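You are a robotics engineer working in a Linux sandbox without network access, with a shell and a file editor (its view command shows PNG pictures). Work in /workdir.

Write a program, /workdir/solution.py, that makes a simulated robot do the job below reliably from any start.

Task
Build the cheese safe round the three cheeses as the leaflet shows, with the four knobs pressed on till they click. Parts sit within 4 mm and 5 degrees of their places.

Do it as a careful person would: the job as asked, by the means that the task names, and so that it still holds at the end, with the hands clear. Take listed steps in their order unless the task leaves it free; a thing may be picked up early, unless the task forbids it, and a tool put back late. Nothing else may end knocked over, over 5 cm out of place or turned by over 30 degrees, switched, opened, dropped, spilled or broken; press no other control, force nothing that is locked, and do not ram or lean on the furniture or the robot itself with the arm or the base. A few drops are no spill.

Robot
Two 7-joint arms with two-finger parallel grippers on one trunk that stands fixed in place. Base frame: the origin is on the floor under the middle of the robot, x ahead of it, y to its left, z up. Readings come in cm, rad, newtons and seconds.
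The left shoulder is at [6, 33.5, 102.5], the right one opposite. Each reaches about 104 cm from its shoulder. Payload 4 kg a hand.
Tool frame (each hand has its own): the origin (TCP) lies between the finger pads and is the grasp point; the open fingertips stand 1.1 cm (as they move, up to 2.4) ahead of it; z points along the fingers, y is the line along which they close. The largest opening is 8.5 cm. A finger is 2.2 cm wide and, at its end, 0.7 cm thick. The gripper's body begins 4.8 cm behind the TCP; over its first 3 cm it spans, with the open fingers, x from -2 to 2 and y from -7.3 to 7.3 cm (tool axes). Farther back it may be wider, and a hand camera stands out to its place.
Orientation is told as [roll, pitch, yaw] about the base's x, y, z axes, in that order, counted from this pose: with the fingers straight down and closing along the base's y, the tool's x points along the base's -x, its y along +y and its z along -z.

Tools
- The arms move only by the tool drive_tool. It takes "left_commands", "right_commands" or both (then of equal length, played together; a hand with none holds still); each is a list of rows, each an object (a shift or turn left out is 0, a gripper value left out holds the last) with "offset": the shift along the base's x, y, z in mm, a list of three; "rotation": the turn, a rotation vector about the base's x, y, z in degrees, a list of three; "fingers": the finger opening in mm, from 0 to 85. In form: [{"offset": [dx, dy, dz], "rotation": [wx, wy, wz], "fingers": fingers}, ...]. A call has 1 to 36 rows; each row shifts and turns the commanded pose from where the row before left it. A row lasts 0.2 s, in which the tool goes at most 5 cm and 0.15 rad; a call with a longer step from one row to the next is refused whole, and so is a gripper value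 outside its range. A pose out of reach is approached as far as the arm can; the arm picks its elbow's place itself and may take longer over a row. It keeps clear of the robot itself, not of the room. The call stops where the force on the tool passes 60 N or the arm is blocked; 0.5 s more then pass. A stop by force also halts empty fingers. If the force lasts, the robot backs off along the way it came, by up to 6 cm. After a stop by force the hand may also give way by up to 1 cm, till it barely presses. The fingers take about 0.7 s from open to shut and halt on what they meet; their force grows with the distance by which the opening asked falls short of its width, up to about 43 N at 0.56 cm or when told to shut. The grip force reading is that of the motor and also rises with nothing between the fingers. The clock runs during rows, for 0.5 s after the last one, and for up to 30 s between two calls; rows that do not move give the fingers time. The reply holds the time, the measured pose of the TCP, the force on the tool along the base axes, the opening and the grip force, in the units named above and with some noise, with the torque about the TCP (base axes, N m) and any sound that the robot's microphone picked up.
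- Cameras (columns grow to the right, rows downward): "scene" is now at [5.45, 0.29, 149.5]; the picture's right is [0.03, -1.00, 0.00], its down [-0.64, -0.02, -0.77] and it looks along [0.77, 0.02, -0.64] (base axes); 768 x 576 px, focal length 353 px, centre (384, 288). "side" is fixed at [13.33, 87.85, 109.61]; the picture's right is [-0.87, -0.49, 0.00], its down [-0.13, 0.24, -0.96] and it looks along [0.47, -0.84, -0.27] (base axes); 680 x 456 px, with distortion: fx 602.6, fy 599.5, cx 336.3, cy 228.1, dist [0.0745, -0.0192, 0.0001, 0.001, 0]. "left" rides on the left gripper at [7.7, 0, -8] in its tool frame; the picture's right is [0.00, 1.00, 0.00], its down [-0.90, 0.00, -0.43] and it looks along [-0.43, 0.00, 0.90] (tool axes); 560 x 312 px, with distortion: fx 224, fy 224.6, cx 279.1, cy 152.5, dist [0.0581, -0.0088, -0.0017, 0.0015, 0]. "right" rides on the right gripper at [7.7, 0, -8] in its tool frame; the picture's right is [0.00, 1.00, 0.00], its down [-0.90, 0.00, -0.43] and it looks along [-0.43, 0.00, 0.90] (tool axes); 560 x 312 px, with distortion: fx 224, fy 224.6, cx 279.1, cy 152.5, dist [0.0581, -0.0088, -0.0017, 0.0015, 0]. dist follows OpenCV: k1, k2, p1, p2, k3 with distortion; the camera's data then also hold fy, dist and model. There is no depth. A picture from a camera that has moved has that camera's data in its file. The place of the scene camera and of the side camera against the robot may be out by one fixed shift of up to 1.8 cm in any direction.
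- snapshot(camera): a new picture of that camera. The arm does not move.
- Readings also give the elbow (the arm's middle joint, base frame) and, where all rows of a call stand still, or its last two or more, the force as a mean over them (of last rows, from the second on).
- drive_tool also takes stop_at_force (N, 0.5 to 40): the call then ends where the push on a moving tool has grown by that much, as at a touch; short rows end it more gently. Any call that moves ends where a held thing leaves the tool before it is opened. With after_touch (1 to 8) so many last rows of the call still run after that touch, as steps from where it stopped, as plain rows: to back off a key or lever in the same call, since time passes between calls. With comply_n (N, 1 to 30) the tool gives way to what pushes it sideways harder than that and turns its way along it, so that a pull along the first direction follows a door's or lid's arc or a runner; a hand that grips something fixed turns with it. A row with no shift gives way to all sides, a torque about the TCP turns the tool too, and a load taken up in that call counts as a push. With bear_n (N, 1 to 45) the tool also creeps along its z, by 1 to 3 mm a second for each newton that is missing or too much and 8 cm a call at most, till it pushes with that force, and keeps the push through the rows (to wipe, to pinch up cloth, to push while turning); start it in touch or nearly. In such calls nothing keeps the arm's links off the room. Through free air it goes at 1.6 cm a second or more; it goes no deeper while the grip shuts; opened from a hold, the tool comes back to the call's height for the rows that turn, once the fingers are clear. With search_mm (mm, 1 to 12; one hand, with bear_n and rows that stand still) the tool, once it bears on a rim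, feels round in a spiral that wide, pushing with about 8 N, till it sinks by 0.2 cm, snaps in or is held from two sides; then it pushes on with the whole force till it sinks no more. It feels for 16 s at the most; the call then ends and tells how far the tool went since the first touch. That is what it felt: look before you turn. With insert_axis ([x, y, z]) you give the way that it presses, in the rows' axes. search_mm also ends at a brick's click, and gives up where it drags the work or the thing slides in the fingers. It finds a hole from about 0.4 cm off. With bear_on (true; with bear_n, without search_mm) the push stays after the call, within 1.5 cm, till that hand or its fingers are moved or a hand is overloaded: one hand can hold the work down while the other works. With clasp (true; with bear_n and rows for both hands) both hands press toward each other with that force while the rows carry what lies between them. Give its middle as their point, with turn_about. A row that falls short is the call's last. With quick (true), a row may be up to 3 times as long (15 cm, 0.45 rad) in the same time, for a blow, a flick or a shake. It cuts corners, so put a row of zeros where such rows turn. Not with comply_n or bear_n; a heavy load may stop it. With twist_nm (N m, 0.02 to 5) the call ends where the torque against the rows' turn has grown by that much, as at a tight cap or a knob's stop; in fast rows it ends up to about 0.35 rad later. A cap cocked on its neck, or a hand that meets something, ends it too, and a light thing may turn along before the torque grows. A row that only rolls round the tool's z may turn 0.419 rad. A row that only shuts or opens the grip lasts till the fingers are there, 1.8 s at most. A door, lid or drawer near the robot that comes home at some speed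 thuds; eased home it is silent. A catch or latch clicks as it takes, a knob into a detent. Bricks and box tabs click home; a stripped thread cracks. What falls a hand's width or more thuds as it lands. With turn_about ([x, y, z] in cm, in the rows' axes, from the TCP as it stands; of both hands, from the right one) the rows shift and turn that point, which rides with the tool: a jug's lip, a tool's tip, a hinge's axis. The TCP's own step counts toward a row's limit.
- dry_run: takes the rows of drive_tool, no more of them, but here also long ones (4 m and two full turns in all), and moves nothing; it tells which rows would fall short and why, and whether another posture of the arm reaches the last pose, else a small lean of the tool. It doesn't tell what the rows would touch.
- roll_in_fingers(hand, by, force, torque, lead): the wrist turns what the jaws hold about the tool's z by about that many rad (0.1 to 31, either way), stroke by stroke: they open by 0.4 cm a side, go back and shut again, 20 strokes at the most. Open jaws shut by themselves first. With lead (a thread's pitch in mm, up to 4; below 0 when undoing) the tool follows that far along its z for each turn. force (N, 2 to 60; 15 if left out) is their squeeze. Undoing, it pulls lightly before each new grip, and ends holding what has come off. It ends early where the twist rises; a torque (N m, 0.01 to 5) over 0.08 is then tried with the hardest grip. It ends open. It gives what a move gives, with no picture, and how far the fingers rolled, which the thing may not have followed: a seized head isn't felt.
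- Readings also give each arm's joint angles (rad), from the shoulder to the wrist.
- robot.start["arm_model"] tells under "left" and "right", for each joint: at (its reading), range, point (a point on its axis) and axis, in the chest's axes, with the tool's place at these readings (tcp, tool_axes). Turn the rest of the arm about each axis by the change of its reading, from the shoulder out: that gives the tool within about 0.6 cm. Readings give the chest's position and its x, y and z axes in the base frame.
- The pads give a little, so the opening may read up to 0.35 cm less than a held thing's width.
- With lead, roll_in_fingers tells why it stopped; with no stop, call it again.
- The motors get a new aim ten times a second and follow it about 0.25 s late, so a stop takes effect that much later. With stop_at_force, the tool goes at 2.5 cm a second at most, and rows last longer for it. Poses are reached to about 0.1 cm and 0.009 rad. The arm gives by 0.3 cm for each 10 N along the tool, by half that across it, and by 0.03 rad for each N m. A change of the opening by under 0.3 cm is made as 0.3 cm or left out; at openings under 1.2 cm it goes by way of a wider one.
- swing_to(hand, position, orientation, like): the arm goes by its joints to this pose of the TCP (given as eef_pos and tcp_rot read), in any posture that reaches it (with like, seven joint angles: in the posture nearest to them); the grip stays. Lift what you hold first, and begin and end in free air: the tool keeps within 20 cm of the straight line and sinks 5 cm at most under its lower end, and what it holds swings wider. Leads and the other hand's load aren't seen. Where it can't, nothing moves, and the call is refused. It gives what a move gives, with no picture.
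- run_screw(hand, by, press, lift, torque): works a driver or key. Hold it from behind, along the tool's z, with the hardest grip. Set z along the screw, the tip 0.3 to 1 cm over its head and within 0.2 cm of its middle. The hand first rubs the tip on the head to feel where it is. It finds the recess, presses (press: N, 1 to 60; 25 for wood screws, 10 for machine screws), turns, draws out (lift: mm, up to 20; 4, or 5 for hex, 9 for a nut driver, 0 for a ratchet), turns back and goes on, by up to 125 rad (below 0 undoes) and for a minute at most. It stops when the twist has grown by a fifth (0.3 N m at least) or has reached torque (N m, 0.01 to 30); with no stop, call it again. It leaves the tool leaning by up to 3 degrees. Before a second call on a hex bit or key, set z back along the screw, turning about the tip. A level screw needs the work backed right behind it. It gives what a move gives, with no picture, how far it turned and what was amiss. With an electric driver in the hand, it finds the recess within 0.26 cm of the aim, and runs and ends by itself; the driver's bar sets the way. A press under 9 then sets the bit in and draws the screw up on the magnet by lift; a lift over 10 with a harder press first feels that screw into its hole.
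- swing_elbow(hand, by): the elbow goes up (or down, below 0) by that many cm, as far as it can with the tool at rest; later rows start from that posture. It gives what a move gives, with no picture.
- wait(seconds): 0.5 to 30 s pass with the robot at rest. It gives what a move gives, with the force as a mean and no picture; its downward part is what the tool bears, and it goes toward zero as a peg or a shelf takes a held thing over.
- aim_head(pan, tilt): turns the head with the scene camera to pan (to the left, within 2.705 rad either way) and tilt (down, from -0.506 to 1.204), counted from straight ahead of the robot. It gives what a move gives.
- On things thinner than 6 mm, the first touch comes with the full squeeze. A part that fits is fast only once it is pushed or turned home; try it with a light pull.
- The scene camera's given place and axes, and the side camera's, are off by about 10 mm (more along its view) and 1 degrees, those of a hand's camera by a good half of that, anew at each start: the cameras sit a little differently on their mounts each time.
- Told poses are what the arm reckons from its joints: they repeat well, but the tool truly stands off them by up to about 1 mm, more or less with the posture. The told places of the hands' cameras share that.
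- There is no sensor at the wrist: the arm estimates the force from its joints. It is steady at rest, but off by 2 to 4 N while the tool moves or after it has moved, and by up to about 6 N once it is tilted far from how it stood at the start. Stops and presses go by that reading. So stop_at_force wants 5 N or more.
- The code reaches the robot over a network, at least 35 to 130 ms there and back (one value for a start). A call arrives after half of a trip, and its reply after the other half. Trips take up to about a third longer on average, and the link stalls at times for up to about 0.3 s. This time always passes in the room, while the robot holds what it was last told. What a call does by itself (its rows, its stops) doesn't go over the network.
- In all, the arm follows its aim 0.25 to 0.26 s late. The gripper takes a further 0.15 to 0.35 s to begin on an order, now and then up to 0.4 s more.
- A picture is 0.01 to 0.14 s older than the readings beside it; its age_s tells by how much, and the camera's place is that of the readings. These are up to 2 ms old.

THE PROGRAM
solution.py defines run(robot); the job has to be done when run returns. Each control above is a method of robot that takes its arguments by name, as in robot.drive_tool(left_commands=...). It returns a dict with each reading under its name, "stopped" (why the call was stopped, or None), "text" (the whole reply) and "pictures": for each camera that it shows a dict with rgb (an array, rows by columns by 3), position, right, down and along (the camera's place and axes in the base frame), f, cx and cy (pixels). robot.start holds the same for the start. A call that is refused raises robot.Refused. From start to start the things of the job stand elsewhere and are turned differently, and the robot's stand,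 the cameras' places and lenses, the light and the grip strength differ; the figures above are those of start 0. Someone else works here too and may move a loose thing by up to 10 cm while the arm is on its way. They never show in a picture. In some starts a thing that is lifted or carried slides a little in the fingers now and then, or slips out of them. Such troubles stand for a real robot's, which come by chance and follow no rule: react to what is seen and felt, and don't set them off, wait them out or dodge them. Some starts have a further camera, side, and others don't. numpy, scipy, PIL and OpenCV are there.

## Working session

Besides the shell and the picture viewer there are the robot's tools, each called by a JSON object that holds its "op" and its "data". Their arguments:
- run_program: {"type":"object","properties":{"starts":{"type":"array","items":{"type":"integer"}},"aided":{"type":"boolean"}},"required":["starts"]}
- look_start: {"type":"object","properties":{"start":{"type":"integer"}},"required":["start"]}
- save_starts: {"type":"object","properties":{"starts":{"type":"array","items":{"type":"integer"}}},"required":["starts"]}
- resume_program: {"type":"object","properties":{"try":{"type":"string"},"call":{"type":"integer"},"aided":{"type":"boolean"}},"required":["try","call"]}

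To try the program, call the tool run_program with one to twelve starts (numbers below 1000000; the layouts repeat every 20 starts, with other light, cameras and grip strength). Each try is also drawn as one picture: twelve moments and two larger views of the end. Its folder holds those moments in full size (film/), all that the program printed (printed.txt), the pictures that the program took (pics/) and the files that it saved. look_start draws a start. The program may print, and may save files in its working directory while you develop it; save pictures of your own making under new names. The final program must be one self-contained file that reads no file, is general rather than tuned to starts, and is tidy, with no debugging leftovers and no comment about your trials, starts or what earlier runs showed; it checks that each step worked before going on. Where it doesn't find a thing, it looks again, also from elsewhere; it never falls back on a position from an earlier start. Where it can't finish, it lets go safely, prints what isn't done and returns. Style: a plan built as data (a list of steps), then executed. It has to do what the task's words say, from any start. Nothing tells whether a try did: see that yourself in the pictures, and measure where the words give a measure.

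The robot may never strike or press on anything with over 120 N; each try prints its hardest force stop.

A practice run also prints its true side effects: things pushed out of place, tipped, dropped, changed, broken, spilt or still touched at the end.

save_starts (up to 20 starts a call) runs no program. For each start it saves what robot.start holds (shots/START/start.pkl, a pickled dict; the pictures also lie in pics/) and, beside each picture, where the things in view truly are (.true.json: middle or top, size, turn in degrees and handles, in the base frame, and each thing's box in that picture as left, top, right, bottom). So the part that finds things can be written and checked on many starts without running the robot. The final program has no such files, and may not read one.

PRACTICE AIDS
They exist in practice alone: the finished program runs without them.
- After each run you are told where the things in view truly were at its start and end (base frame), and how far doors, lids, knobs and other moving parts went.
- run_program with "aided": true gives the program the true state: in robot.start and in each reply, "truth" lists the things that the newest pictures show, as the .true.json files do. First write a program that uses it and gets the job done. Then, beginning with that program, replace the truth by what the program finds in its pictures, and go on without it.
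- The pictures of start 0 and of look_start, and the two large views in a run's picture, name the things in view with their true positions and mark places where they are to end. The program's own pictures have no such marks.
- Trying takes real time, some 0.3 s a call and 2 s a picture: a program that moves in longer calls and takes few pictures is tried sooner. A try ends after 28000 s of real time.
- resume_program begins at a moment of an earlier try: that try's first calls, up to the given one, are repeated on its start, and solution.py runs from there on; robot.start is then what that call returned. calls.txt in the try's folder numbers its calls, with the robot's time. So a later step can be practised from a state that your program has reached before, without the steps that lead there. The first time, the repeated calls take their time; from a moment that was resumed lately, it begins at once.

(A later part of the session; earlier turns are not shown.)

```bash
cd /workdir; cat dev/src/a_geometry.py dev/src/b_shapes.py dev/src/c_parts.py
```

```text
"""Builds the cheese safe round the three cheeses, as its leaflet shows.

Lengths are in cm and angles in degrees. A pose is a 4 x 4 matrix in the base frame.
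"""
import itertools
from contextlib import contextmanager
from dataclasses import dataclass
from functools import cache, cached_property

import cv2
import numpy as np
from scipy.spatial import ConvexHull
from scipy.spatial.transform import Rotation


# ---------------------------------------------------------------- poses

def shift(x=0.0, y=0.0, z=0.0):
    pose = np.eye(4)
    pose[:3, 3] = x, y, z
    return pose


def turn(x=0.0, y=0.0, z=0.0):
    """The pose that turns by this rotation vector."""
    pose = np.eye(4)
    pose[:3, :3] = cv2.Rodrigues(np.radians([x, y, z]))[0]
    return pose


def nudge(six):
    return shift(*six[:3]) @ turn(*six[3:])


def inverse(pose):
    return np.linalg.inv(pose)


def apply(pose, points):
    return np.asarray(points, float) @ pose[:3, :3].T + pose[:3, 3]


def rotation_vector(pose):
    return Rotation.from_matrix(pose[:3, :3]).as_rotvec(degrees=True)


def yaw_of(pose):
    """The direction of a pose's x, read from its y so that a lean about y leaves it alone."""
    return np.degrees(np.arctan2(-pose[0, 1], pose[1, 1]))


def tilt_of(pose):
    return np.degrees(np.arccos(np.clip(abs(pose[2, 2]), 0, 1)))


def level(pose):
    return shift(*pose[:3, 3]) @ turn(z=yaw_of(pose))


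def wrap(angle, period=360):
    return (angle + period / 2) % period - period / 2


def apart(a, b):
    """The level distance between two poses."""
    return np.linalg.norm(a[:2, 3] - b[:2, 3])


def unit(vectors):
    return vectors / (np.linalg.norm(vectors, axis=-1, keepdims=True) + 1e-9)


def solve(residuals, spread, start=None, rounds=4):
    """Robust least squares, each unknown held to zero by its prior spread.

    The residuals are in units of their own error. Returns the unknowns and the spread left in them.
    """
    spread = np.asarray(spread, float)
    free = np.flatnonzero(spread)
    x = np.zeros(len(spread)) if start is None else start.copy()
    now = residuals(x)
    slopes = np.stack([(residuals(x + np.eye(len(x))[k] * 0.01) - now) / 0.01 for k in free], 1)
    prior = np.diag(spread[free] ** -2.0)
    for k in range(rounds):
        scale = max(1.0, 1.5 * np.median(abs(now))) if k == 0 else 1.0
        weighted = slopes.T / (1 + (now / scale) ** 2)
        normal = weighted @ slopes + prior
        x[free] -= np.linalg.solve(normal, weighted @ now + prior @ x[free])
        now = residuals(x)
    left = np.zeros(len(x))
    left[free] = np.sqrt(np.diag(np.linalg.inv(normal)))
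    return x, left


# ---------------------------------------------------------------- what the parts look like

def oblong(x, y, centre=(0, 0)):
    return np.array([(x, y), (-x, y), (-x, -y), (x, -y)]) / 2 + centre


def circle(radius, centre=(0, 0), count=24):
    angles = np.linspace(0, 2 * np.pi, count, endpoint=False)
    return radius * np.c_[np.cos(angles), np.sin(angles)] + centre


def rounded(side, radius):
    arcs = circle(radius, count=16)
    return np.array([corner + arcs[(4 * k + n) % 16]
                     for k, corner in enumerate(oblong(side - 2 * radius, side - 2 * radius))
                     for n in range(5)])


def at_height(outline, z):
    return np.c_[outline, np.full(len(outline), z)]


def along(path, step):
    """Evenly spaced points on a path, off its corners, and the path's direction at each."""
    legs = np.diff(path, axis=0)
    ends = np.r_[0, np.cumsum(np.linalg.norm(legs, axis=1))]
    count = max(1, round(ends[-1] / step))
    places = (np.arange(count) + 0.5) * ends[-1] / count
    leg = np.searchsorted(ends, places) - 1
    return path[leg] + unit(legs[leg]) * (places - ends[leg])[:, None], unit(legs[leg])


class Shape:
    """Convex bodies that hide what lies behind them, with the edges and colours that they show."""

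    def __init__(self, step=0.5):
        self.step, self.height = step, 0.0
        self.faces, self.clouds, self.lines, self.patches, self.telltales = [], [], [], [], []

    def body(self, corners):
        self.height = max(self.height, corners[:, 2].max())
        self.faces.append(np.unique(ConvexHull(corners).equations.round(5), axis=0))
        return self

    def block(self, outline, bottom, top):
        return self.body(np.r_[at_height(outline, bottom), at_height(outline, top)])

    def line(self, a, b, step=None):
        self.lines.append(along(np.array([a, b], float), step or self.step))
        return self

    def polygon(self, corners, step=None):
        for a, b in zip(corners, np.roll(corners, -1, 0)):
            self.line(a, b, step)
        return self

    def curve(self, path, step=None):
        self.lines.append(along(np.r_[path, path[:1]], step or self.step))
        return self

    def uprights(self, outline, bottom, top, step=None):
        for x, y in outline:
            self.line((x, y, bottom), (x, y, top), step)
        return self

    def prism(self, outline, bottom, top):
        self.block(outline, bottom, top).uprights(outline, bottom, top)
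        return self.polygon(at_height(outline, top)).polygon(at_height(outline, bottom))

    def turned(self, profile, centre=(0, 0), step=None):
        """A round body from its (radius, height) rings; its edge is its outline as seen."""
        rings = lambda count: np.concatenate([at_height(circle(r, centre, count), z) for r, z in profile])
        self.clouds.append((rings(36), step or self.step))
        return self.body(rings(12))

    def patch(self, colour, points, present=True):
        """Points where a colour shows, or where it must have ended."""
        self.patches.append((colour, np.asarray(points, float), present))
        return self

    def telltale(self, colour, points, present=True):
        """A patch that shows from some sides only, and tells which way round the shape is."""
        self.telltales.append((colour, np.asarray(points, float), present))
        return self

    def edges(self, eye):
        """Points on the edges, and their directions, for an eye in the shape's own frame."""
        lines = list(self.lines)
        for cloud, step in self.clouds:
            ahead = unit(cloud.mean(0) - eye)
            sideways = np.linalg.svd(ahead[None])[2][1:]
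            flat = (cloud - eye) @ sideways.T / ((cloud - eye) @ ahead)[:, None]
            ring = cv2.convexHull(flat.astype(np.float32), returnPoints=False)[:, 0]
            lines.append(along(cloud[np.r_[ring, ring[0]]], step))
        return tuple(np.concatenate(column) for column in zip(*lines))

    def hides(self, eye, points, margin):
        """Which points the bodies, grown by the margin, hide from the eye."""
        hidden = np.zeros(len(points), bool)
        for faces in self.faces:
            height = faces[:, :3] @ eye + faces[:, 3] - margin
            rate = (points - eye) @ faces[:, :3].T
            crossing = -height / np.where(abs(rate) < 1e-9, 1e-9, rate)
            enters = np.where(rate < 0, crossing, 0).max(1)
            leaves = np.where(rate >= 0, crossing, 1).min(1)
            hidden |= enters < np.minimum(leaves, 1)
        return hidden

    def holds(self, points, margin):
        """Whether any of the points lies within the margin of a body."""
        return any(((points @ faces[:, :3].T + faces[:, 3]).max(1) < margin).any() for faces in self.faces)


class Assembly:
    """Shapes fixed to each other. The last flat one among them lends its colours to a search."""

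    def __init__(self, members):
        self.members = members
        shape, pose = max(members, key=lambda member: ("oak" in (p[0] for p in member[0].patches), member[1][2, 3]))
        self.patches = [(colour, apply(pose, points), present) for colour, points, present in shape.patches]

    def edges(self, eye):
        found = [(shape.edges(apply(inverse(pose), eye)), pose) for shape, pose in self.members]
        return (np.concatenate([apply(pose, points) for (points, _), pose in found]),
                np.concatenate([directions @ pose[:3, :3].T for (_, directions), pose in found]))

    def hides(self, eye, points, margin):
        return np.any([shape.hides(apply(inverse(pose), eye), apply(inverse(pose), points), margin)
                       for shape, pose in self.members], 0)


# A part's frame has its origin under its middle and z up. In the safe, x points to the back
# and y to the left, as the robot sees it.

TABLE = 74.0
TRAY = TABLE + 0.4
FLOOR_HEIGHT = 2.6
SOCKETS = oblong(14.4, 14.4)
TENON, POST_TOP, PIN_TIP = 1.7, 11.7, 14.1
PIN = (0.6, 0.6)
ROOF_HOLES = oblong(15.6, 15.6)
ROOF_THICKNESS = 1.2


def floor_shape():
    outline = rounded(19.0, 0.9)
    shape = Shape(1.5).block(outline, 0, FLOOR_HEIGHT).curve(at_height(outline, FLOOR_HEIGHT))
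    for centre in SOCKETS:
        shape.polygon(at_height(oblong(1.26, 1.26, centre), FLOOR_HEIGHT), 0.35)
    shape.patch("dark", at_height(SOCKETS, FLOOR_HEIGHT))
    return shape.patch("oak", at_height(np.r_[circle(7.5, count=4), circle(3.5, count=4)], FLOOR_HEIGHT))


def post_shape():
    """The pin stands toward +x and +y, the grooves face -x and -y."""
    h, g, d = 1.1, 0.34, 0.5
    outline = np.array([(h, h), (-h, h), (-h, g), (-d, g), (-d, -g), (-h, -g), (-h, -h),
                        (-g, -h), (-g, -d), (g, -d), (g, -h), (h, -h)])
    body = oblong(2 * h, 2 * h)
    shape = Shape(0.4).block(body, TENON, POST_TOP).polygon(at_height(outline, POST_TOP))
    shape.uprights([c for c in outline if abs(c).max() == h], TENON, POST_TOP, 0.9)
    shape.polygon(at_height(body, TENON))
    shape.turned([(0.4, POST_TOP), (0.4, PIN_TIP - 0.4), (0.22, PIN_TIP)], PIN, 0.3)
    shape.patch("walnut", [(0, 0, z) for z in (6, 7.5, 9, 10.5)])
    return shape.patch("beech", [(*PIN, PIN_TIP - 0.9)])


def pane_shape(height, colour, depth):
    outline = oblong(0.48, 13.24)
    shape = Shape(0.8).block(outline, 0, height).uprights(outline, height - 6, height)
    shape.polygon(at_height(outline, height))
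    for y in (-6.62, 6.62):
        shape.line((-0.2, y, height), (0.2, y, height), 0.08)
    shape.patch(colour, [(0, y, height - depth) for y in (-6, -3, 0, 3, 6)])
    return shape.patch(colour, [(0, y, height) for y in (-7.6, 7.6)], present=False)


def dome(radius, height, fillet):
    return [(radius - fillet * (1 - np.cos(a)), height - fillet * (1 - np.sin(a)))
            for a in np.linspace(0, np.pi / 2, 5)]


def knob_shape():
    shape = Shape(0.22).turned([(0.9, 0), (1.02, 0.25)] + dome(1.05, 2.0, 0.55))
    return shape.patch("brass", at_height(circle(0.5, count=5), 1.0))


def roof_shape():
    outline = rounded(18.2, 0.8)
    shape = Shape(1.2).block(outline, 0, ROOF_THICKNESS).curve(at_height(outline, ROOF_THICKNESS))
    for centre in ROOF_HOLES:
        shape.curve(at_height(circle(0.48, centre), ROOF_THICKNESS), 0.3)
    shape.polygon(at_height(oblong(0.83, 13.6, (-7.2, 0)), ROOF_THICKNESS), 0.7)
    shape.turned([(1.2, 2.1), (1.49, 2.4)] + dome(1.49, 4.2, 0.45), step=0.5)
    shape.patch("oak", at_height(oblong(9, 11), ROOF_THICKNESS))
    return shape.patch("walnut", [(0, 0, 3)])


def camembert_shape():
    shape = Shape(0.4).turned([(2.62, 0), (2.69, 0.1)] + dome(2.69, 2.57, 0.2))
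    shape.patch("white", at_height(circle(1.7, count=6), 2.5))
    return shape.patch("white", at_height(circle(3.8, count=8), 2.5), present=False)


def wedge_shape():
    """The tip points to -x."""
    outline = np.array([(-2.59, 0.21), (-2.59, -0.21)] +
                       [(2.59 - 0.23 * s * s, 1.78 * s) for s in np.linspace(-1, 1, 5)])
    shape = Shape(0.35).block(outline, 0, 3.2).uprights(outline[[0, 1, 2, -1]], 0, 3.2, 0.6)
    shape.polygon(at_height(outline, 3.2)).polygon(at_height(outline, 0), 0.6)
    shape.patch("cream", [(-1.3, 0, 3.2), (-0.3, 0, 3.2), (0.7, 0, 3.2), (1.7, 0.7, 3.2), (1.7, -0.7, 3.2)])
    return shape.patch("cream", at_height(circle(3.8, count=8), 3.2), present=False)


def gouda_shape():
    """The waxed end points to +x."""
    outline = oblong(4.6, 2.8)
    shape = Shape(0.35).block(outline, 0, 2.6).uprights(outline, 0, 2.6, 0.6)
    shape.polygon(at_height(outline, 2.6)).polygon(at_height(outline, 0), 0.6)
    for end in (2.3, -2.3):
        shape.telltale("wax", [(end, y, z) for y in (-0.6, 0.6) for z in (1.0, 1.4)], present=end > 0)
    return shape.patch("yellow", at_height(oblong(3, 1.4), 2.6))


def pad_reach(opening):
    """How far the fingertips stand ahead of the TCP."""
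    return np.sqrt(5.7 ** 2 - (opening / 2 - 0.5) ** 2) - 3.35


def finger_shape(opening):
    """The fingers and their links in the tool's frame, as far as the hand's camera sees them."""
    shape, tip, inner = Shape(), pad_reach(opening), opening / 2
    for side in (1, -1):
        shape.block(oblong(2.2, 1.4, (0, side * (inner + 0.85))), tip - 3.8, tip)
        shape.block(oblong(3.9, 4.6, (0, side * (inner + 2.3))), -9, tip - 3.6)
    return shape


@cache
def hand_points(opening):
    """Points all over the hand, in the tool's frame."""
    tip, inner = pad_reach(opening), opening / 2
    knuckle = np.array([inner + 2.55, tip - 5.1])
    links = [((inner + 0.35, tip - 0.3), (inner + 0.7, tip - 0.9), 0.35, 1.1),
             ((inner + 0.7, tip - 0.9), (inner + 0.7, tip - 3.7), 0.7, 1.1),
             ((inner + 0.8, tip - 3.9), knuckle, 0.6, 1.4),
             (knuckle, (5.5 + 0.08 * opening, -6.4 - 0.27 * opening), 0.6, 1.4),
             ((inner + 0.75, tip - 4.45), (1.3, -7.7), 0.6, 2.0)]
    half = [(x, y, z) for a, b, radius, depth in links for centre in np.linspace(a, b, 6)
            for y, z in circle(radius, centre, 8) for x in np.linspace(-depth, depth, int(depth / 0.3) + 2)]
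    for box in (((-5.5, 0, -12), (4, 4.5, -8)), ((6.3, 0, -11.7), (10, 1.3, -8))):
        half += itertools.product(*(np.linspace(a, b, int((b - a) / 0.9) + 2) for a, b in zip(*box)))
    return np.r_[half, np.array(half) * (1, -1, 1)]


@dataclass(frozen=True)
class Kind:
    """A kind of part, and how it is handled."""
    name: str
    shape: Shape
    hand: str
    count: int
    period: float           # the turn after which it looks the same; 0 if it is round
    yaw_step: float         # of the search
    hold: float = 0.0       # the height at which the pads take it
    bite: float = 0.0       # how far the fingertips reach below that
    width: float = 0.0      # between the pads
    headings: tuple = ()    # where on it the hand's camera may stand
    ways: tuple = (0,)      # the turns in which it may be seated
    play: float = 1.8       # how much wider the fingers open round it
    squeeze: float = 9.0    # how much closer than its width they are asked to go
    stands: float = 0.0     # how far it rises till it is free of what it stands in
    entry: float = 0.0      # the height over its seat at which it meets the safe
    glance: tuple = (0, 0, 7)   # from there: toward the camera, sideways and up, for the last look
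    wobble: float = 0.0     # how far it may lean where it stands

    def grip(self, heading, lean):
        """The tool in the part's frame. A leaning hand takes it higher, to keep its tips off the ground."""
        height = self.hold + min(np.sin(np.radians(lean)), self.bite - 0.2)
        return hand_pose((0, 0, height), heading, lean) @ shift(z=self.bite - pad_reach(self.width))


def every(step):
    return tuple(range(0, 360, step))


FLOOR = Kind("floor", floor_shape(), "right", 1, 90, 4)
POST = Kind("post", post_shape(), "right", 4, 360, 15, hold=10.0, bite=1.5, width=2.2, headings=every(90),
            stands=2.2, entry=TENON, glance=(-1.5, 0, 2.5), wobble=2)
PANEL = Kind("panel", pane_shape(9.8, "ivory", 0.05), "right", 3, 180, 3, hold=9.2, bite=0.7, width=0.48,
             headings=(90, 270), ways=(0, 180), play=1.2, stands=2.5, entry=10.0, glance=(0, 3.5, 3), wobble=2)
DOOR = Kind("door", pane_shape(13.4, "green", 0.8), "right", 1, 180, 3, hold=12.7, bite=0.8, width=0.48,
            headings=(90, 270), stands=2.5, entry=11.2, glance=(0, 3.5, 2), wobble=4)
KNOB = Kind("knob", knob_shape(), "right", 4, 0, 360, hold=1.1, bite=0.7, width=2.04, headings=every(45),
            ways=every(30), entry=1.2, glance=(-2.5, 0, 1.5))
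ROOF = Kind("roof", roof_shape(), "left", 1, 360, 4, hold=3.1, bite=1.1, width=2.98, headings=every(90),
            entry=2.4, glance=(0, 15, 1.5))
CAMEMBERT = Kind("camembert", camembert_shape(), "left", 1, 0, 360, hold=1.7, bite=0.8, width=5.33,
                 headings=every(45), ways=every(30), squeeze=0.27)
WEDGE = Kind("wedge", wedge_shape(), "left", 1, 360, 10, hold=1.9, bite=1.0, width=5.22, headings=(90, 270),
             squeeze=0.17)
GOUDA = Kind("gouda", gouda_shape(), "left", 1, 360, 10, hold=1.7, bite=0.8, width=2.8, headings=(0, 180),
             squeeze=0.2)
PARTS = (POST, KNOB, DOOR, PANEL, ROOF, GOUDA, CAMEMBERT, WEDGE)
```

```bash
cd /workdir; cat dev/src/d_vision.py dev/src/e_arm.py
```

```text
# ---------------------------------------------------------------- seeing

EDGE_ERROR = 0.5    # pixels
FAINT_EDGE = 0.02   # change per pixel, as a share of the brightness
BEARINGS = 12       # the edge directions that the search tells apart

# The bounds of log(red / green), log(green / blue) and log(brightness / that of the wood in view).
COLOURS = {"dark": ((-9, -9, -9), (9, 9, -0.7)),
           "oak": ((0.2, 0.36, -0.45), (0.45, 0.7, 0.3)),
           "walnut": ((0.25, 0.15, -2.6), (1.0, 0.9, -0.45)),
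           "beech": ((0.08, 0.22, -0.7), (0.28, 0.55, 0.45)),
           "ivory": ((0.0, 0.04, 0.15), (0.13, 0.26, 1.0)),
           "green": ((-1.5, -0.1, -2.5), (-0.15, 1.5, 0.1)),
           "brass": ((0.0, 0.75, -1.3), (0.6, 9, 0.4)),
           "white": ((-0.02, -0.02, 0.25), (0.12, 0.13, 1.0)),
           "cream": ((-0.03, 0.14, 0.05), (0.13, 0.42, 0.9)),
           "yellow": ((0.0, 0.55, -0.2), (0.36, 1.4, 0.7)),
           "wax": ((0.8, -9, -9), (9, 0.5, 0.0))}


def sample(image, pixels, outside=0):
    return cv2.remap(image, pixels.astype(np.float32), None, cv2.INTER_LINEAR, borderValue=(outside,) * 3)


class View:
    """One picture and its camera. `blockers` are the (shape, pose) pairs that may hide things."""

    def __init__(self, picture, mount=np.eye(4), blockers=()):
        self.image = picture["rgb"].astype(np.float32)
        self.size = np.array(self.image.shape[1::-1])
        self.told = shift(*picture["position"])
        self.told[:3, :3] = np.array([picture["right"], picture["down"], picture["along"]]).T
        self.camera = self.told @ mount
        self.focal = np.array([picture["f"], picture.get("fy", picture["f"])])
        self.centre = np.array([picture["cx"], picture["cy"]])
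        self.distortion = picture.get("dist", np.zeros(5))
        self.blockers = list(blockers)

    @property
    def eye(self):
        return self.camera[:3, 3]

    @contextmanager
    def among(self, blockers):
        own = self.blockers
        self.blockers = own + list(blockers)
        try:
            yield
        finally:
            self.blockers = own

    def project(self, points, camera=None):
        camera = self.camera if camera is None else camera
        local = (points - camera[:3, 3]) @ camera[:3, :3]
        depth = np.maximum(local[..., 2], 1e-3)
        x, y = local[..., 0] / depth, local[..., 1] / depth
        k1, k2, p1, p2, _ = self.distortion
        r2 = np.minimum(x * x + y * y, 3.0)
        swell = 1 + r2 * (k1 + k2 * r2)
        return np.stack([x * swell + 2 * p1 * x * y + p2 * (r2 + 2 * x * x),
                         y * swell + 2 * p2 * x * y + p1 * (r2 + 2 * y * y)], -1) * self.focal + self.centre

    def unhidden(self, shape, pose, points):
        """Which of a shape's own points neither it nor anything else hides."""
        clear = ~shape.hides(apply(inverse(pose), self.eye), points, -0.02)
        for other, place in self.blockers:
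            local = inverse(place)
            clear &= ~other.hides(apply(local, self.eye), apply(local @ pose, points), 0.12)
        return clear

    def edges(self, shape, pose):
        """The visible edge points of a shape, their pixels and the normals there."""
        points, directions = shape.edges(apply(inverse(pose), self.eye))
        pixels = self.project(apply(pose, points))
        run = self.project(apply(pose, points + 0.05 * directions)) - pixels
        keep = self.unhidden(shape, pose, points) & ((pixels > 3) & (pixels < self.size - 4)).all(1)
        return points[keep], pixels[keep], unit(run[keep]) @ np.array([[0, 1.0], [-1, 0]])

    @cached_property
    def tones(self):
        smooth = cv2.GaussianBlur(self.image, (0, 0), 0.6) + 4
        red, green, blue = np.log(smooth).transpose(2, 0, 1)
        tones = np.dstack([red - green, green - blue, np.log(smooth.mean(2))])
        wood = (tones[..., 0] > 0.08) & (tones[..., 1] > 0.28) & (tones[..., 2] > np.percentile(tones[..., 2], 30))
        tones[..., 2] -= min(np.median(tones[..., 2][wood]) if wood.any() else 5.0, 5.2)
        return tones

    def likeness(self, colour, points):
        """How well the picture has this colour at these points, from 0 to 1."""
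        tones = sample(self.tones, self.project(points), outside=99)
        low, high = COLOURS[colour]
        beyond = (tones - np.clip(tones, low, high)) / (0.05, 0.07, 0.15)
        return np.exp(-0.5 * (beyond ** 2).sum(-1))

    @cached_property
    def edginess(self):
        """For each direction and pixel, how clearly an edge runs there, from 0 to 1."""
        smooth = cv2.GaussianBlur(self.image, (0, 0), 0.7)
        faint = 1.5 * FAINT_EDGE * (np.linalg.norm(cv2.blur(smooth, (5, 5)), axis=2) + 60)
        dx, dy = (cv2.Sobel(smooth, -1, k, 1 - k, scale=1 / 8) for k in (1, 0))
        xx, xy, yy = (cv2.GaussianBlur((a * b).sum(2), (0, 0), 0.8) for a, b in ((dx, dx), (dx, dy), (dy, dy)))
        angles = np.arange(BEARINGS)[:, None, None] * 2 * np.pi / BEARINGS
        across = (xx - yy) * np.cos(angles).astype(np.float32) + 2 * xy * np.sin(angles).astype(np.float32)
        return np.maximum(across, 0) / (xx + yy + faint ** 2)


class Marks:
    """Where the edges of a shape were found in a view, within `reach` pixels of a pose."""

    def __init__(self, view, shape, pose, reach):
        self.view = view
        self.points, pixels, self.normals = view.edges(shape, pose)
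        self.tried = len(pixels)
        offsets, found = self.trace(pixels, reach) if self.tried else (np.zeros(0), np.zeros(0, bool))
        self.places = ((pixels * self.normals).sum(1) + offsets)[found]
        self.points, self.normals = self.points[found], self.normals[found]

    def trace(self, pixels, reach):
        steps = np.arange(-reach - 1.5, reach + 1.6, 0.5)
        across = pixels[:, None] + steps[:, None] * self.normals[:, None]
        sideways = self.normals[:, None, ::-1] * (1, -1)
        colours = sum(sample(self.view.image, across + k * sideways) for k in (-1, 0, 1)) / 3
        slope = np.linalg.norm(colours[:, 4:] - colours[:, :-4], axis=2) / 2
        before, here, after = slope[:, :-2], slope[:, 1:-1], slope[:, 2:]
        steps = steps[3:-3]
        peaks = np.where((here >= before) & (here > after), here, 0)
        best = (peaks * np.exp(-(steps / reach) ** 2)).argmax(1)
        before, here, after, peak = (a[np.arange(len(best)), best] for a in (before, here, after, peaks))
        between = 0.25 * (before - after) / np.minimum(before - 2 * here + after, -1e-6)
        brightness = np.linalg.norm(colours, axis=2).mean(1) + 60
        return steps[best] + np.clip(between, -0.5, 0.5), peak > FAINT_EDGE * brightness

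    def errors(self, pose, camera=None):
        pixels = self.view.project(apply(pose, self.points), camera)
        return ((pixels * self.normals).sum(1) - self.places) / EDGE_ERROR


@dataclass
class Sighting:
    pose: np.ndarray
    support: float      # the share of the expected edges that were found
    spread: np.ndarray


def fit(views, shape, pose, spread, pivot=None, reaches=(4, 3, 2, 2)):
    """Moves a shape onto the edges in the views, by about `spread` in the pivot's frame."""
    pivot = pose if pivot is None else pivot
    local = inverse(pivot) @ pose
    total = np.zeros(6)
    for reach in reaches:
        marks = [Marks(view, shape, pivot @ nudge(total) @ local, reach) for view in views]
        errors = lambda six: np.concatenate([m.errors(pivot @ nudge(six) @ local) for m in marks])
        if sum(len(m.places) for m in marks) < 8:
            return Sighting(pose, 0.0, np.asarray(spread, float))
        total, left = solve(errors, spread, start=total)
    support = np.exp(-errors(total) ** 2 / 4).sum() / sum(m.tried for m in marks)
    return Sighting(pivot @ nudge(total) @ local, support, left)


def colour_match(view, shape, pose):
    def share(colour, points, present):
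        likeness = view.likeness(colour, apply(pose, points)[None]).mean()
        return likeness if present else 1 - 0.5 * likeness

    telltales = [0.5 + 0.5 * share(*patch) for patch in shape.telltales if view.unhidden(shape, pose, patch[1]).all()]
    return np.prod([share(*patch) for patch in shape.patches]) ** (1 / len(shape.patches)) * np.prod(telltales)


def in_frame(view, shape, pose):
    """The share of a shape's edges that lies inside the picture."""
    pixels = view.project(apply(pose, shape.edges(apply(inverse(pose), view.eye))[0]))
    return ((pixels > 3) & (pixels < view.size - 4)).all(1).mean()


def search(view, shape, centre, radius, attitudes, count):
    """The likeliest rough poses of a shape that rests in one of the attitudes near the centre."""
    distance = np.linalg.norm(view.eye - centre)
    step = 1.5 * distance / view.focal[0]
    inner = int(radius / step)
    rim = int(max(np.linalg.norm(points, axis=1).max() for _, points, _ in shape.patches) / step) + 1
    ticks = np.arange(-inner - rim, inner + rim + 1) * step
    grid = np.dstack(np.meshgrid(ticks, ticks, 0, indexing="ij")) + centre

    @cache
    def plan(colour, height):
        return view.likeness(colour, grid + (0, 0, height))

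    span, found = 2 * inner + 1, []
    for attitude in attitudes:
        colours = 1
        for colour, points, present in shape.patches:
            share = 0
            for x, y, z in apply(attitude, points):
                i, j = rim + round(x / step), rim + round(y / step)
                share += plan(colour, round(z, 1))[i:i + span, j:j + span] / len(points)
            colours *= np.maximum(share if present else 1 - 0.5 * share, 0) ** (1 / len(shape.patches))
        likely = colours > max(0.5, 0.7 * colours.max())
        places, colours = grid[rim:-rim, rim:-rim][likely], colours[likely]
        tiles = np.round((places - centre)[:, :2] / (0.25 * distance)) @ (1, 1000)
        for tile in np.unique(tiles):
            here = places[tiles == tile]
            scores = edge_match(view, shape, attitude, here) * colours[tiles == tile]
            found += [(scores[k], shift(*here[k]) @ attitude) for k in peaks(scores, here, count)]
    poses = []
    for score, pose in sorted(found, key=lambda entry: -entry[0]):
        if score > 0.1 and all(apart(pose, p) > 1 or np.trace(pose.T[:3, :3] @ p[:3, :3]) < 2.7 for p in poses):
            poses.append(pose)
            if len(poses) == count:
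                break
    return poses


def edge_match(view, shape, attitude, places):
    """How well a shape's edges lie on the picture's, at each of some places near each other."""
    points, _, normals = view.edges(shape, shift(*places.mean(0)) @ attitude)
    if len(points) < 8:
        return np.zeros(len(places))
    some = slice(None, None, len(points) // 70 + 1)
    pixels = view.project(places[:, None] + apply(attitude, points[some]))
    column, row = np.clip(pixels.round().astype(int), 0, view.size - 1).transpose(2, 0, 1)
    bearing = np.round(np.arctan2(normals[some, 1], normals[some, 0]) / np.pi * BEARINGS).astype(int) % BEARINGS
    return view.edginess[bearing, row, column].mean(1)


def peaks(scores, places, count):
    scores = scores.copy()
    while count and scores.max() > 0:
        best = scores.argmax()
        scores[np.linalg.norm(places - places[best], axis=1) < 1] = 0
        count -= 1
        yield best


def overlaps(shape, pose, others):
    """Whether a shape would stand in the place of one of the other (shape, pose) pairs."""
    points = apply(pose, np.concatenate([points for _, points, present in shape.patches if present]))
    return any(other.holds(apply(inverse(place), points), 0.35) for other, place in others)


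def detect(view, shape, centre, radius, attitudes, count=1, wobble=0.0, is_round=False):
    """Searches, fits and ranks: the best distinct sightings of a shape, each scored by edges and colours."""
    sightings = []
    for pose in search(view, shape, np.asarray(centre, float), radius, attitudes, 4 * count + 3):
        top = apply(pose, shape.patches[0][1]).mean(0)
        seen = fit([view], shape, pose, [0.5, 0.5, 0.1, wobble, wobble, 0 if is_round else 4], shift(*top), (3, 2, 2))
        seen.support *= np.sqrt(colour_match(view, shape, seen.pose)) * min(1, in_frame(view, shape, seen.pose) / 0.85)
        sightings.append(seen)
    distinct = []
    for seen in sorted(sightings, key=lambda s: -s.support):
        if not overlaps(shape, seen.pose, [(shape, other.pose) for other in distinct]):
            distinct.append(seen)
    return distinct[:count]


def calibrate(views, shape, poses):
    """How a hand's camera truly sits on its mount, and the pose of the level shape that the views show."""
    marks = [Marks(view, shape, pose, 2) for view, pose in zip(views, poses)]
    guess = shift(*np.mean([pose[:2, 3] for pose in poses], 0), TABLE) @ turn(z=yaw_of(poses[0]))

    def errors(x):
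        return np.concatenate([m.errors(shift(*x[12 + 3 * k:15 + 3 * k]) @ guess @ nudge(x[6:12]),
                                        m.view.told @ nudge(x[:6])) for k, m in enumerate(marks)])

    spread = np.array([0.6] * 3 + [0.7] * 3 + [2, 2, 0.05, 0, 0, 3] + [0.025] * (3 * len(views)))
    x = solve(lambda x: errors(x) / 30, spread * 30)[0]
    x = solve(errors, spread, start=x, rounds=8)[0]
    return nudge(x[:6]), guess @ nudge(x[6:12]), abs(x[12:]).max()


# ---------------------------------------------------------------- moving

DOWN = turn(x=180)          # fingers down, with the hand's camera on the far side
TOLD_ZERO = turn(y=180)     # the tool's axes where its orientation reads zero
HOME_JOINTS = [0, 0.3, 0, 1.5, 0, 1.35, 0]
WIDE = 8.5


class Trouble(Exception):
    """Something did not work, and may be tried again."""


class Slipped(Trouble):
    """The held part has left the fingers."""


def hand_pose(position, heading=0.0, lean=0.0):
    """Fingers down, the camera toward the heading, and the camera's side raised by the lean."""
    return shift(*position) @ turn(z=heading) @ turn(y=-lean) @ DOWN


def heading_of(pose):
    return yaw_of(pose @ DOWN)


def at_level(pose, z):
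    return shift(z=z - pose[2, 3]) @ pose


class Link:
    """The robot and its newest readings."""

    def __init__(self, robot):
        self.robot, self.readings = robot, robot.start
        self.clicks = 0

    def call(self, tool, **arguments):
        try:
            self.readings = getattr(self.robot, tool)(**arguments)
        except self.robot.Refused as refusal:
            raise Trouble(f"{tool} was refused: {refusal}")
        self.clicks += any(sound in str(self.readings.get("heard")) for sound in ("snap", "click"))
        return self.readings

    def picture(self, camera):
        self.call("wait", seconds=0.5)
        return self.robot.snapshot(camera=camera)["pictures"][camera]


class Arm:
    def __init__(self, link, side):
        self.link, self.side = link, side
        self.outward = 1 if side == "left" else -1
        self.mount = np.eye(4)
        self.grip = None        # the opening and the force with which the fingers took what they hold
        model = link.robot.start["arm_model"][side]
        shoulder, elbow, wrist = np.array(model["point"])[[1, 3, 5]]
        self.shoulder = shoulder + link.readings["chest position"]
        self.upper, self.fore = np.linalg.norm(elbow - shoulder), np.linalg.norm(wrist - elbow)
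        self.tool_length = np.linalg.norm(model["tcp"] - wrist)
        self.home = hand_pose(self.shoulder + (32, 8.5 * self.outward, 5.5))

    def reading(self, name):
        return self.link.readings[f"{self.side}_{name}"]

    @property
    def pose(self):
        pose = shift(*self.reading("eef_pos"))
        pose[:3, :3] = Rotation.from_euler("xyz", self.reading("tcp_rot")).as_matrix()
        return pose @ TOLD_ZERO

    def slack(self, pose):
        """How far inside the arm's limits a pose lies, in about cm; below 0 it is out of reach."""
        wrist = pose[:3, 3] - self.tool_length * pose[:3, 2] - self.shoulder
        span = np.linalg.norm(wrist)
        stretch = min(self.upper + self.fore - 1.3 - span, span - 26.5)
        if stretch < 0:
            return stretch
        to_elbow = (span ** 2 + self.upper ** 2 - self.fore ** 2) / (2 * span)
        upward = unit(np.cross(wrist, np.cross((0, 0, 1), wrist)))
        elbow = to_elbow * unit(wrist) + np.sqrt(self.upper ** 2 - to_elbow ** 2) * upward
        bend = np.degrees(np.arccos(np.clip(unit(wrist - elbow) @ pose[:3, 2], -1, 1)))
        twist = heading_of(pose) - np.degrees(np.arctan2(wrist[1], wrist[0]))
        return min(stretch, (114 - bend) / 4, (bend - 10) / 4, (155 - abs(twist)) / 8, (170 - abs(heading_of(pose))) / 8)

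    def within_reach(self, pose):
        """The pose, drawn level toward the middle of the arm's range as far as it has to be."""
        way = (pose[:3, 3] - self.shoulder) * (1, 1, 0)
        inward = -unit(way) * np.sign(np.linalg.norm(way) - 45)
        tries = [shift(*inward * 0.5 * k) @ pose for k in range(50)]
        return next((p for p in tries if self.slack(p) >= 0), pose)

    def drive(self, rows, **options):
        """Runs the rows, and tells why they were stopped, if they were."""
        for first in range(0, len(rows), 36):
            reply = self.link.call("drive_tool", **{f"{self.side}_commands": rows[first:first + 36]}, **options)
            self.check_grip()
            if reply["stopped"]:
                return reply["stopped"]
        return None

    def check_grip(self):
        if self.grip and (self.reading("width") < self.grip[0] - 0.3 or self.reading("grip_force") < 0.25 * self.grip[1]):
            self.grip = None
            raise Slipped(f"the {self.side} hand lost its part")

    def rows(self, start, goal, pace):
        """A straight line on which the camera never swings round past the robot's side."""
        swing = heading_of(goal) - heading_of(start)
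        tilt = rotation_vector(turn(z=-swing) @ goal @ inverse(start))
        way = goal[:3, 3] - start[:3, 3]
        count = int(max(np.linalg.norm(way) / pace, (abs(swing) + np.linalg.norm(tilt)) / min(8, 5 * pace))) + 1
        turns = [turn(z=swing * k / count) @ turn(*tilt * k / count) for k in range(count + 1)]
        return [{"offset": list(10 * way / count), "rotation": list(rotation_vector(b @ a.T))}
                for a, b in zip(turns, turns[1:])]

    def follow(self, goals, pace=4.0, **options):
        path = [self.pose, *goals]
        return self.drive([row for a, b in zip(path, path[1:]) for row in self.rows(a, b, pace)], **options)

    def go(self, goal, pace=4.0):
        stopped = self.follow([goal], pace)
        miss = np.linalg.norm((goal - self.pose)[:3, 3])
        if stopped or miss > 1.2:
            raise Trouble(f"the {self.side} arm fell {miss:.1f} cm short ({stopped or 'out of reach'})")

    def rise(self, height):
        """Straight up to the height, from whatever pose."""
        way = height - self.pose[2, 3]
        if way > 0:
            count = int(way / 3) + 1
            self.drive([{"offset": [0, 0, 10 * way / count]}] * count)

    def travel(self, goal, height):
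        """Up to the height, across and down."""
        start = self.pose
        if apart(start, goal) > 1.5 or abs(heading_of(goal) - heading_of(start)) > 8:
            if start[2, 3] < height - 0.3:
                self.go(self.within_reach(at_level(start, height)))
            if goal[2, 3] < height - 0.3:
                self.go(self.within_reach(at_level(goal, height)))
        self.go(goal)

    def settle(self, goal, point, tolerance=0.035):
        """Works off what friction in the joints leaves, till a point of the tool's is over its place."""
        for attempt in range(7):
            error = apply(goal, point) - apply(self.pose, point)
            tilt = rotation_vector(goal @ inverse(self.pose))
            if np.linalg.norm(error[:2]) < tolerance * (1 + attempt / 6) and np.linalg.norm(tilt) < 0.6:
                return
            tilt *= np.linalg.norm(tilt) > 0.3 and attempt < 3 or np.linalg.norm(tilt) >= 0.6
            error -= np.cross(np.radians(tilt), self.pose[:3, :3] @ point)
            self.drive([{"offset": list(10 * (0.9 if attempt == 0 else 0.6) * error), "rotation": list(0.8 * tilt)}])

    def feel(self, goals, force=8.0, pace=0.15):
        """Creeps through the goals, and tells whether something stopped the tool."""
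        return bool(self.follow(goals, pace, stop_at_force=force))

    def fingers(self, opening):
        self.grip = None
        self.drive([{"fingers": 10 * float(np.clip(opening, 0, WIDE))}])

    def take(self, width, squeeze):
        """Closes on something of this width, and tells whether it is there."""
        self.fingers(width - squeeze)
        self.link.call("wait", seconds=0.5)
        if abs(self.reading("width") - width) < 0.35 and self.reading("grip_force") > 1:
            self.grip = self.reading("width"), self.reading("grip_force")
        return bool(self.grip)

    def swing_home(self):
        self.link.call("swing_to", hand=self.side, position=list(self.home[:3, 3]), like=HOME_JOINTS,
                       orientation=list(Rotation.from_matrix((self.home @ TOLD_ZERO)[:3, :3]).as_euler("xyz")))

    def looking_at(self, point, heading, lean, distance):
        """The pose that shows a point in the middle of the picture, under the fingertips."""
        pose = hand_pose(point, heading, lean)
        return self.within_reach(pose @ shift(*-(np.array([7.7, 0, -8]) + distance * unit(np.array([-0.33, 0, 1])))))

    def view(self):
        picture = self.link.picture(self.side)
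        self.check_grip()
        return View(picture, self.mount, [(finger_shape(self.reading("width")), self.pose)])
```

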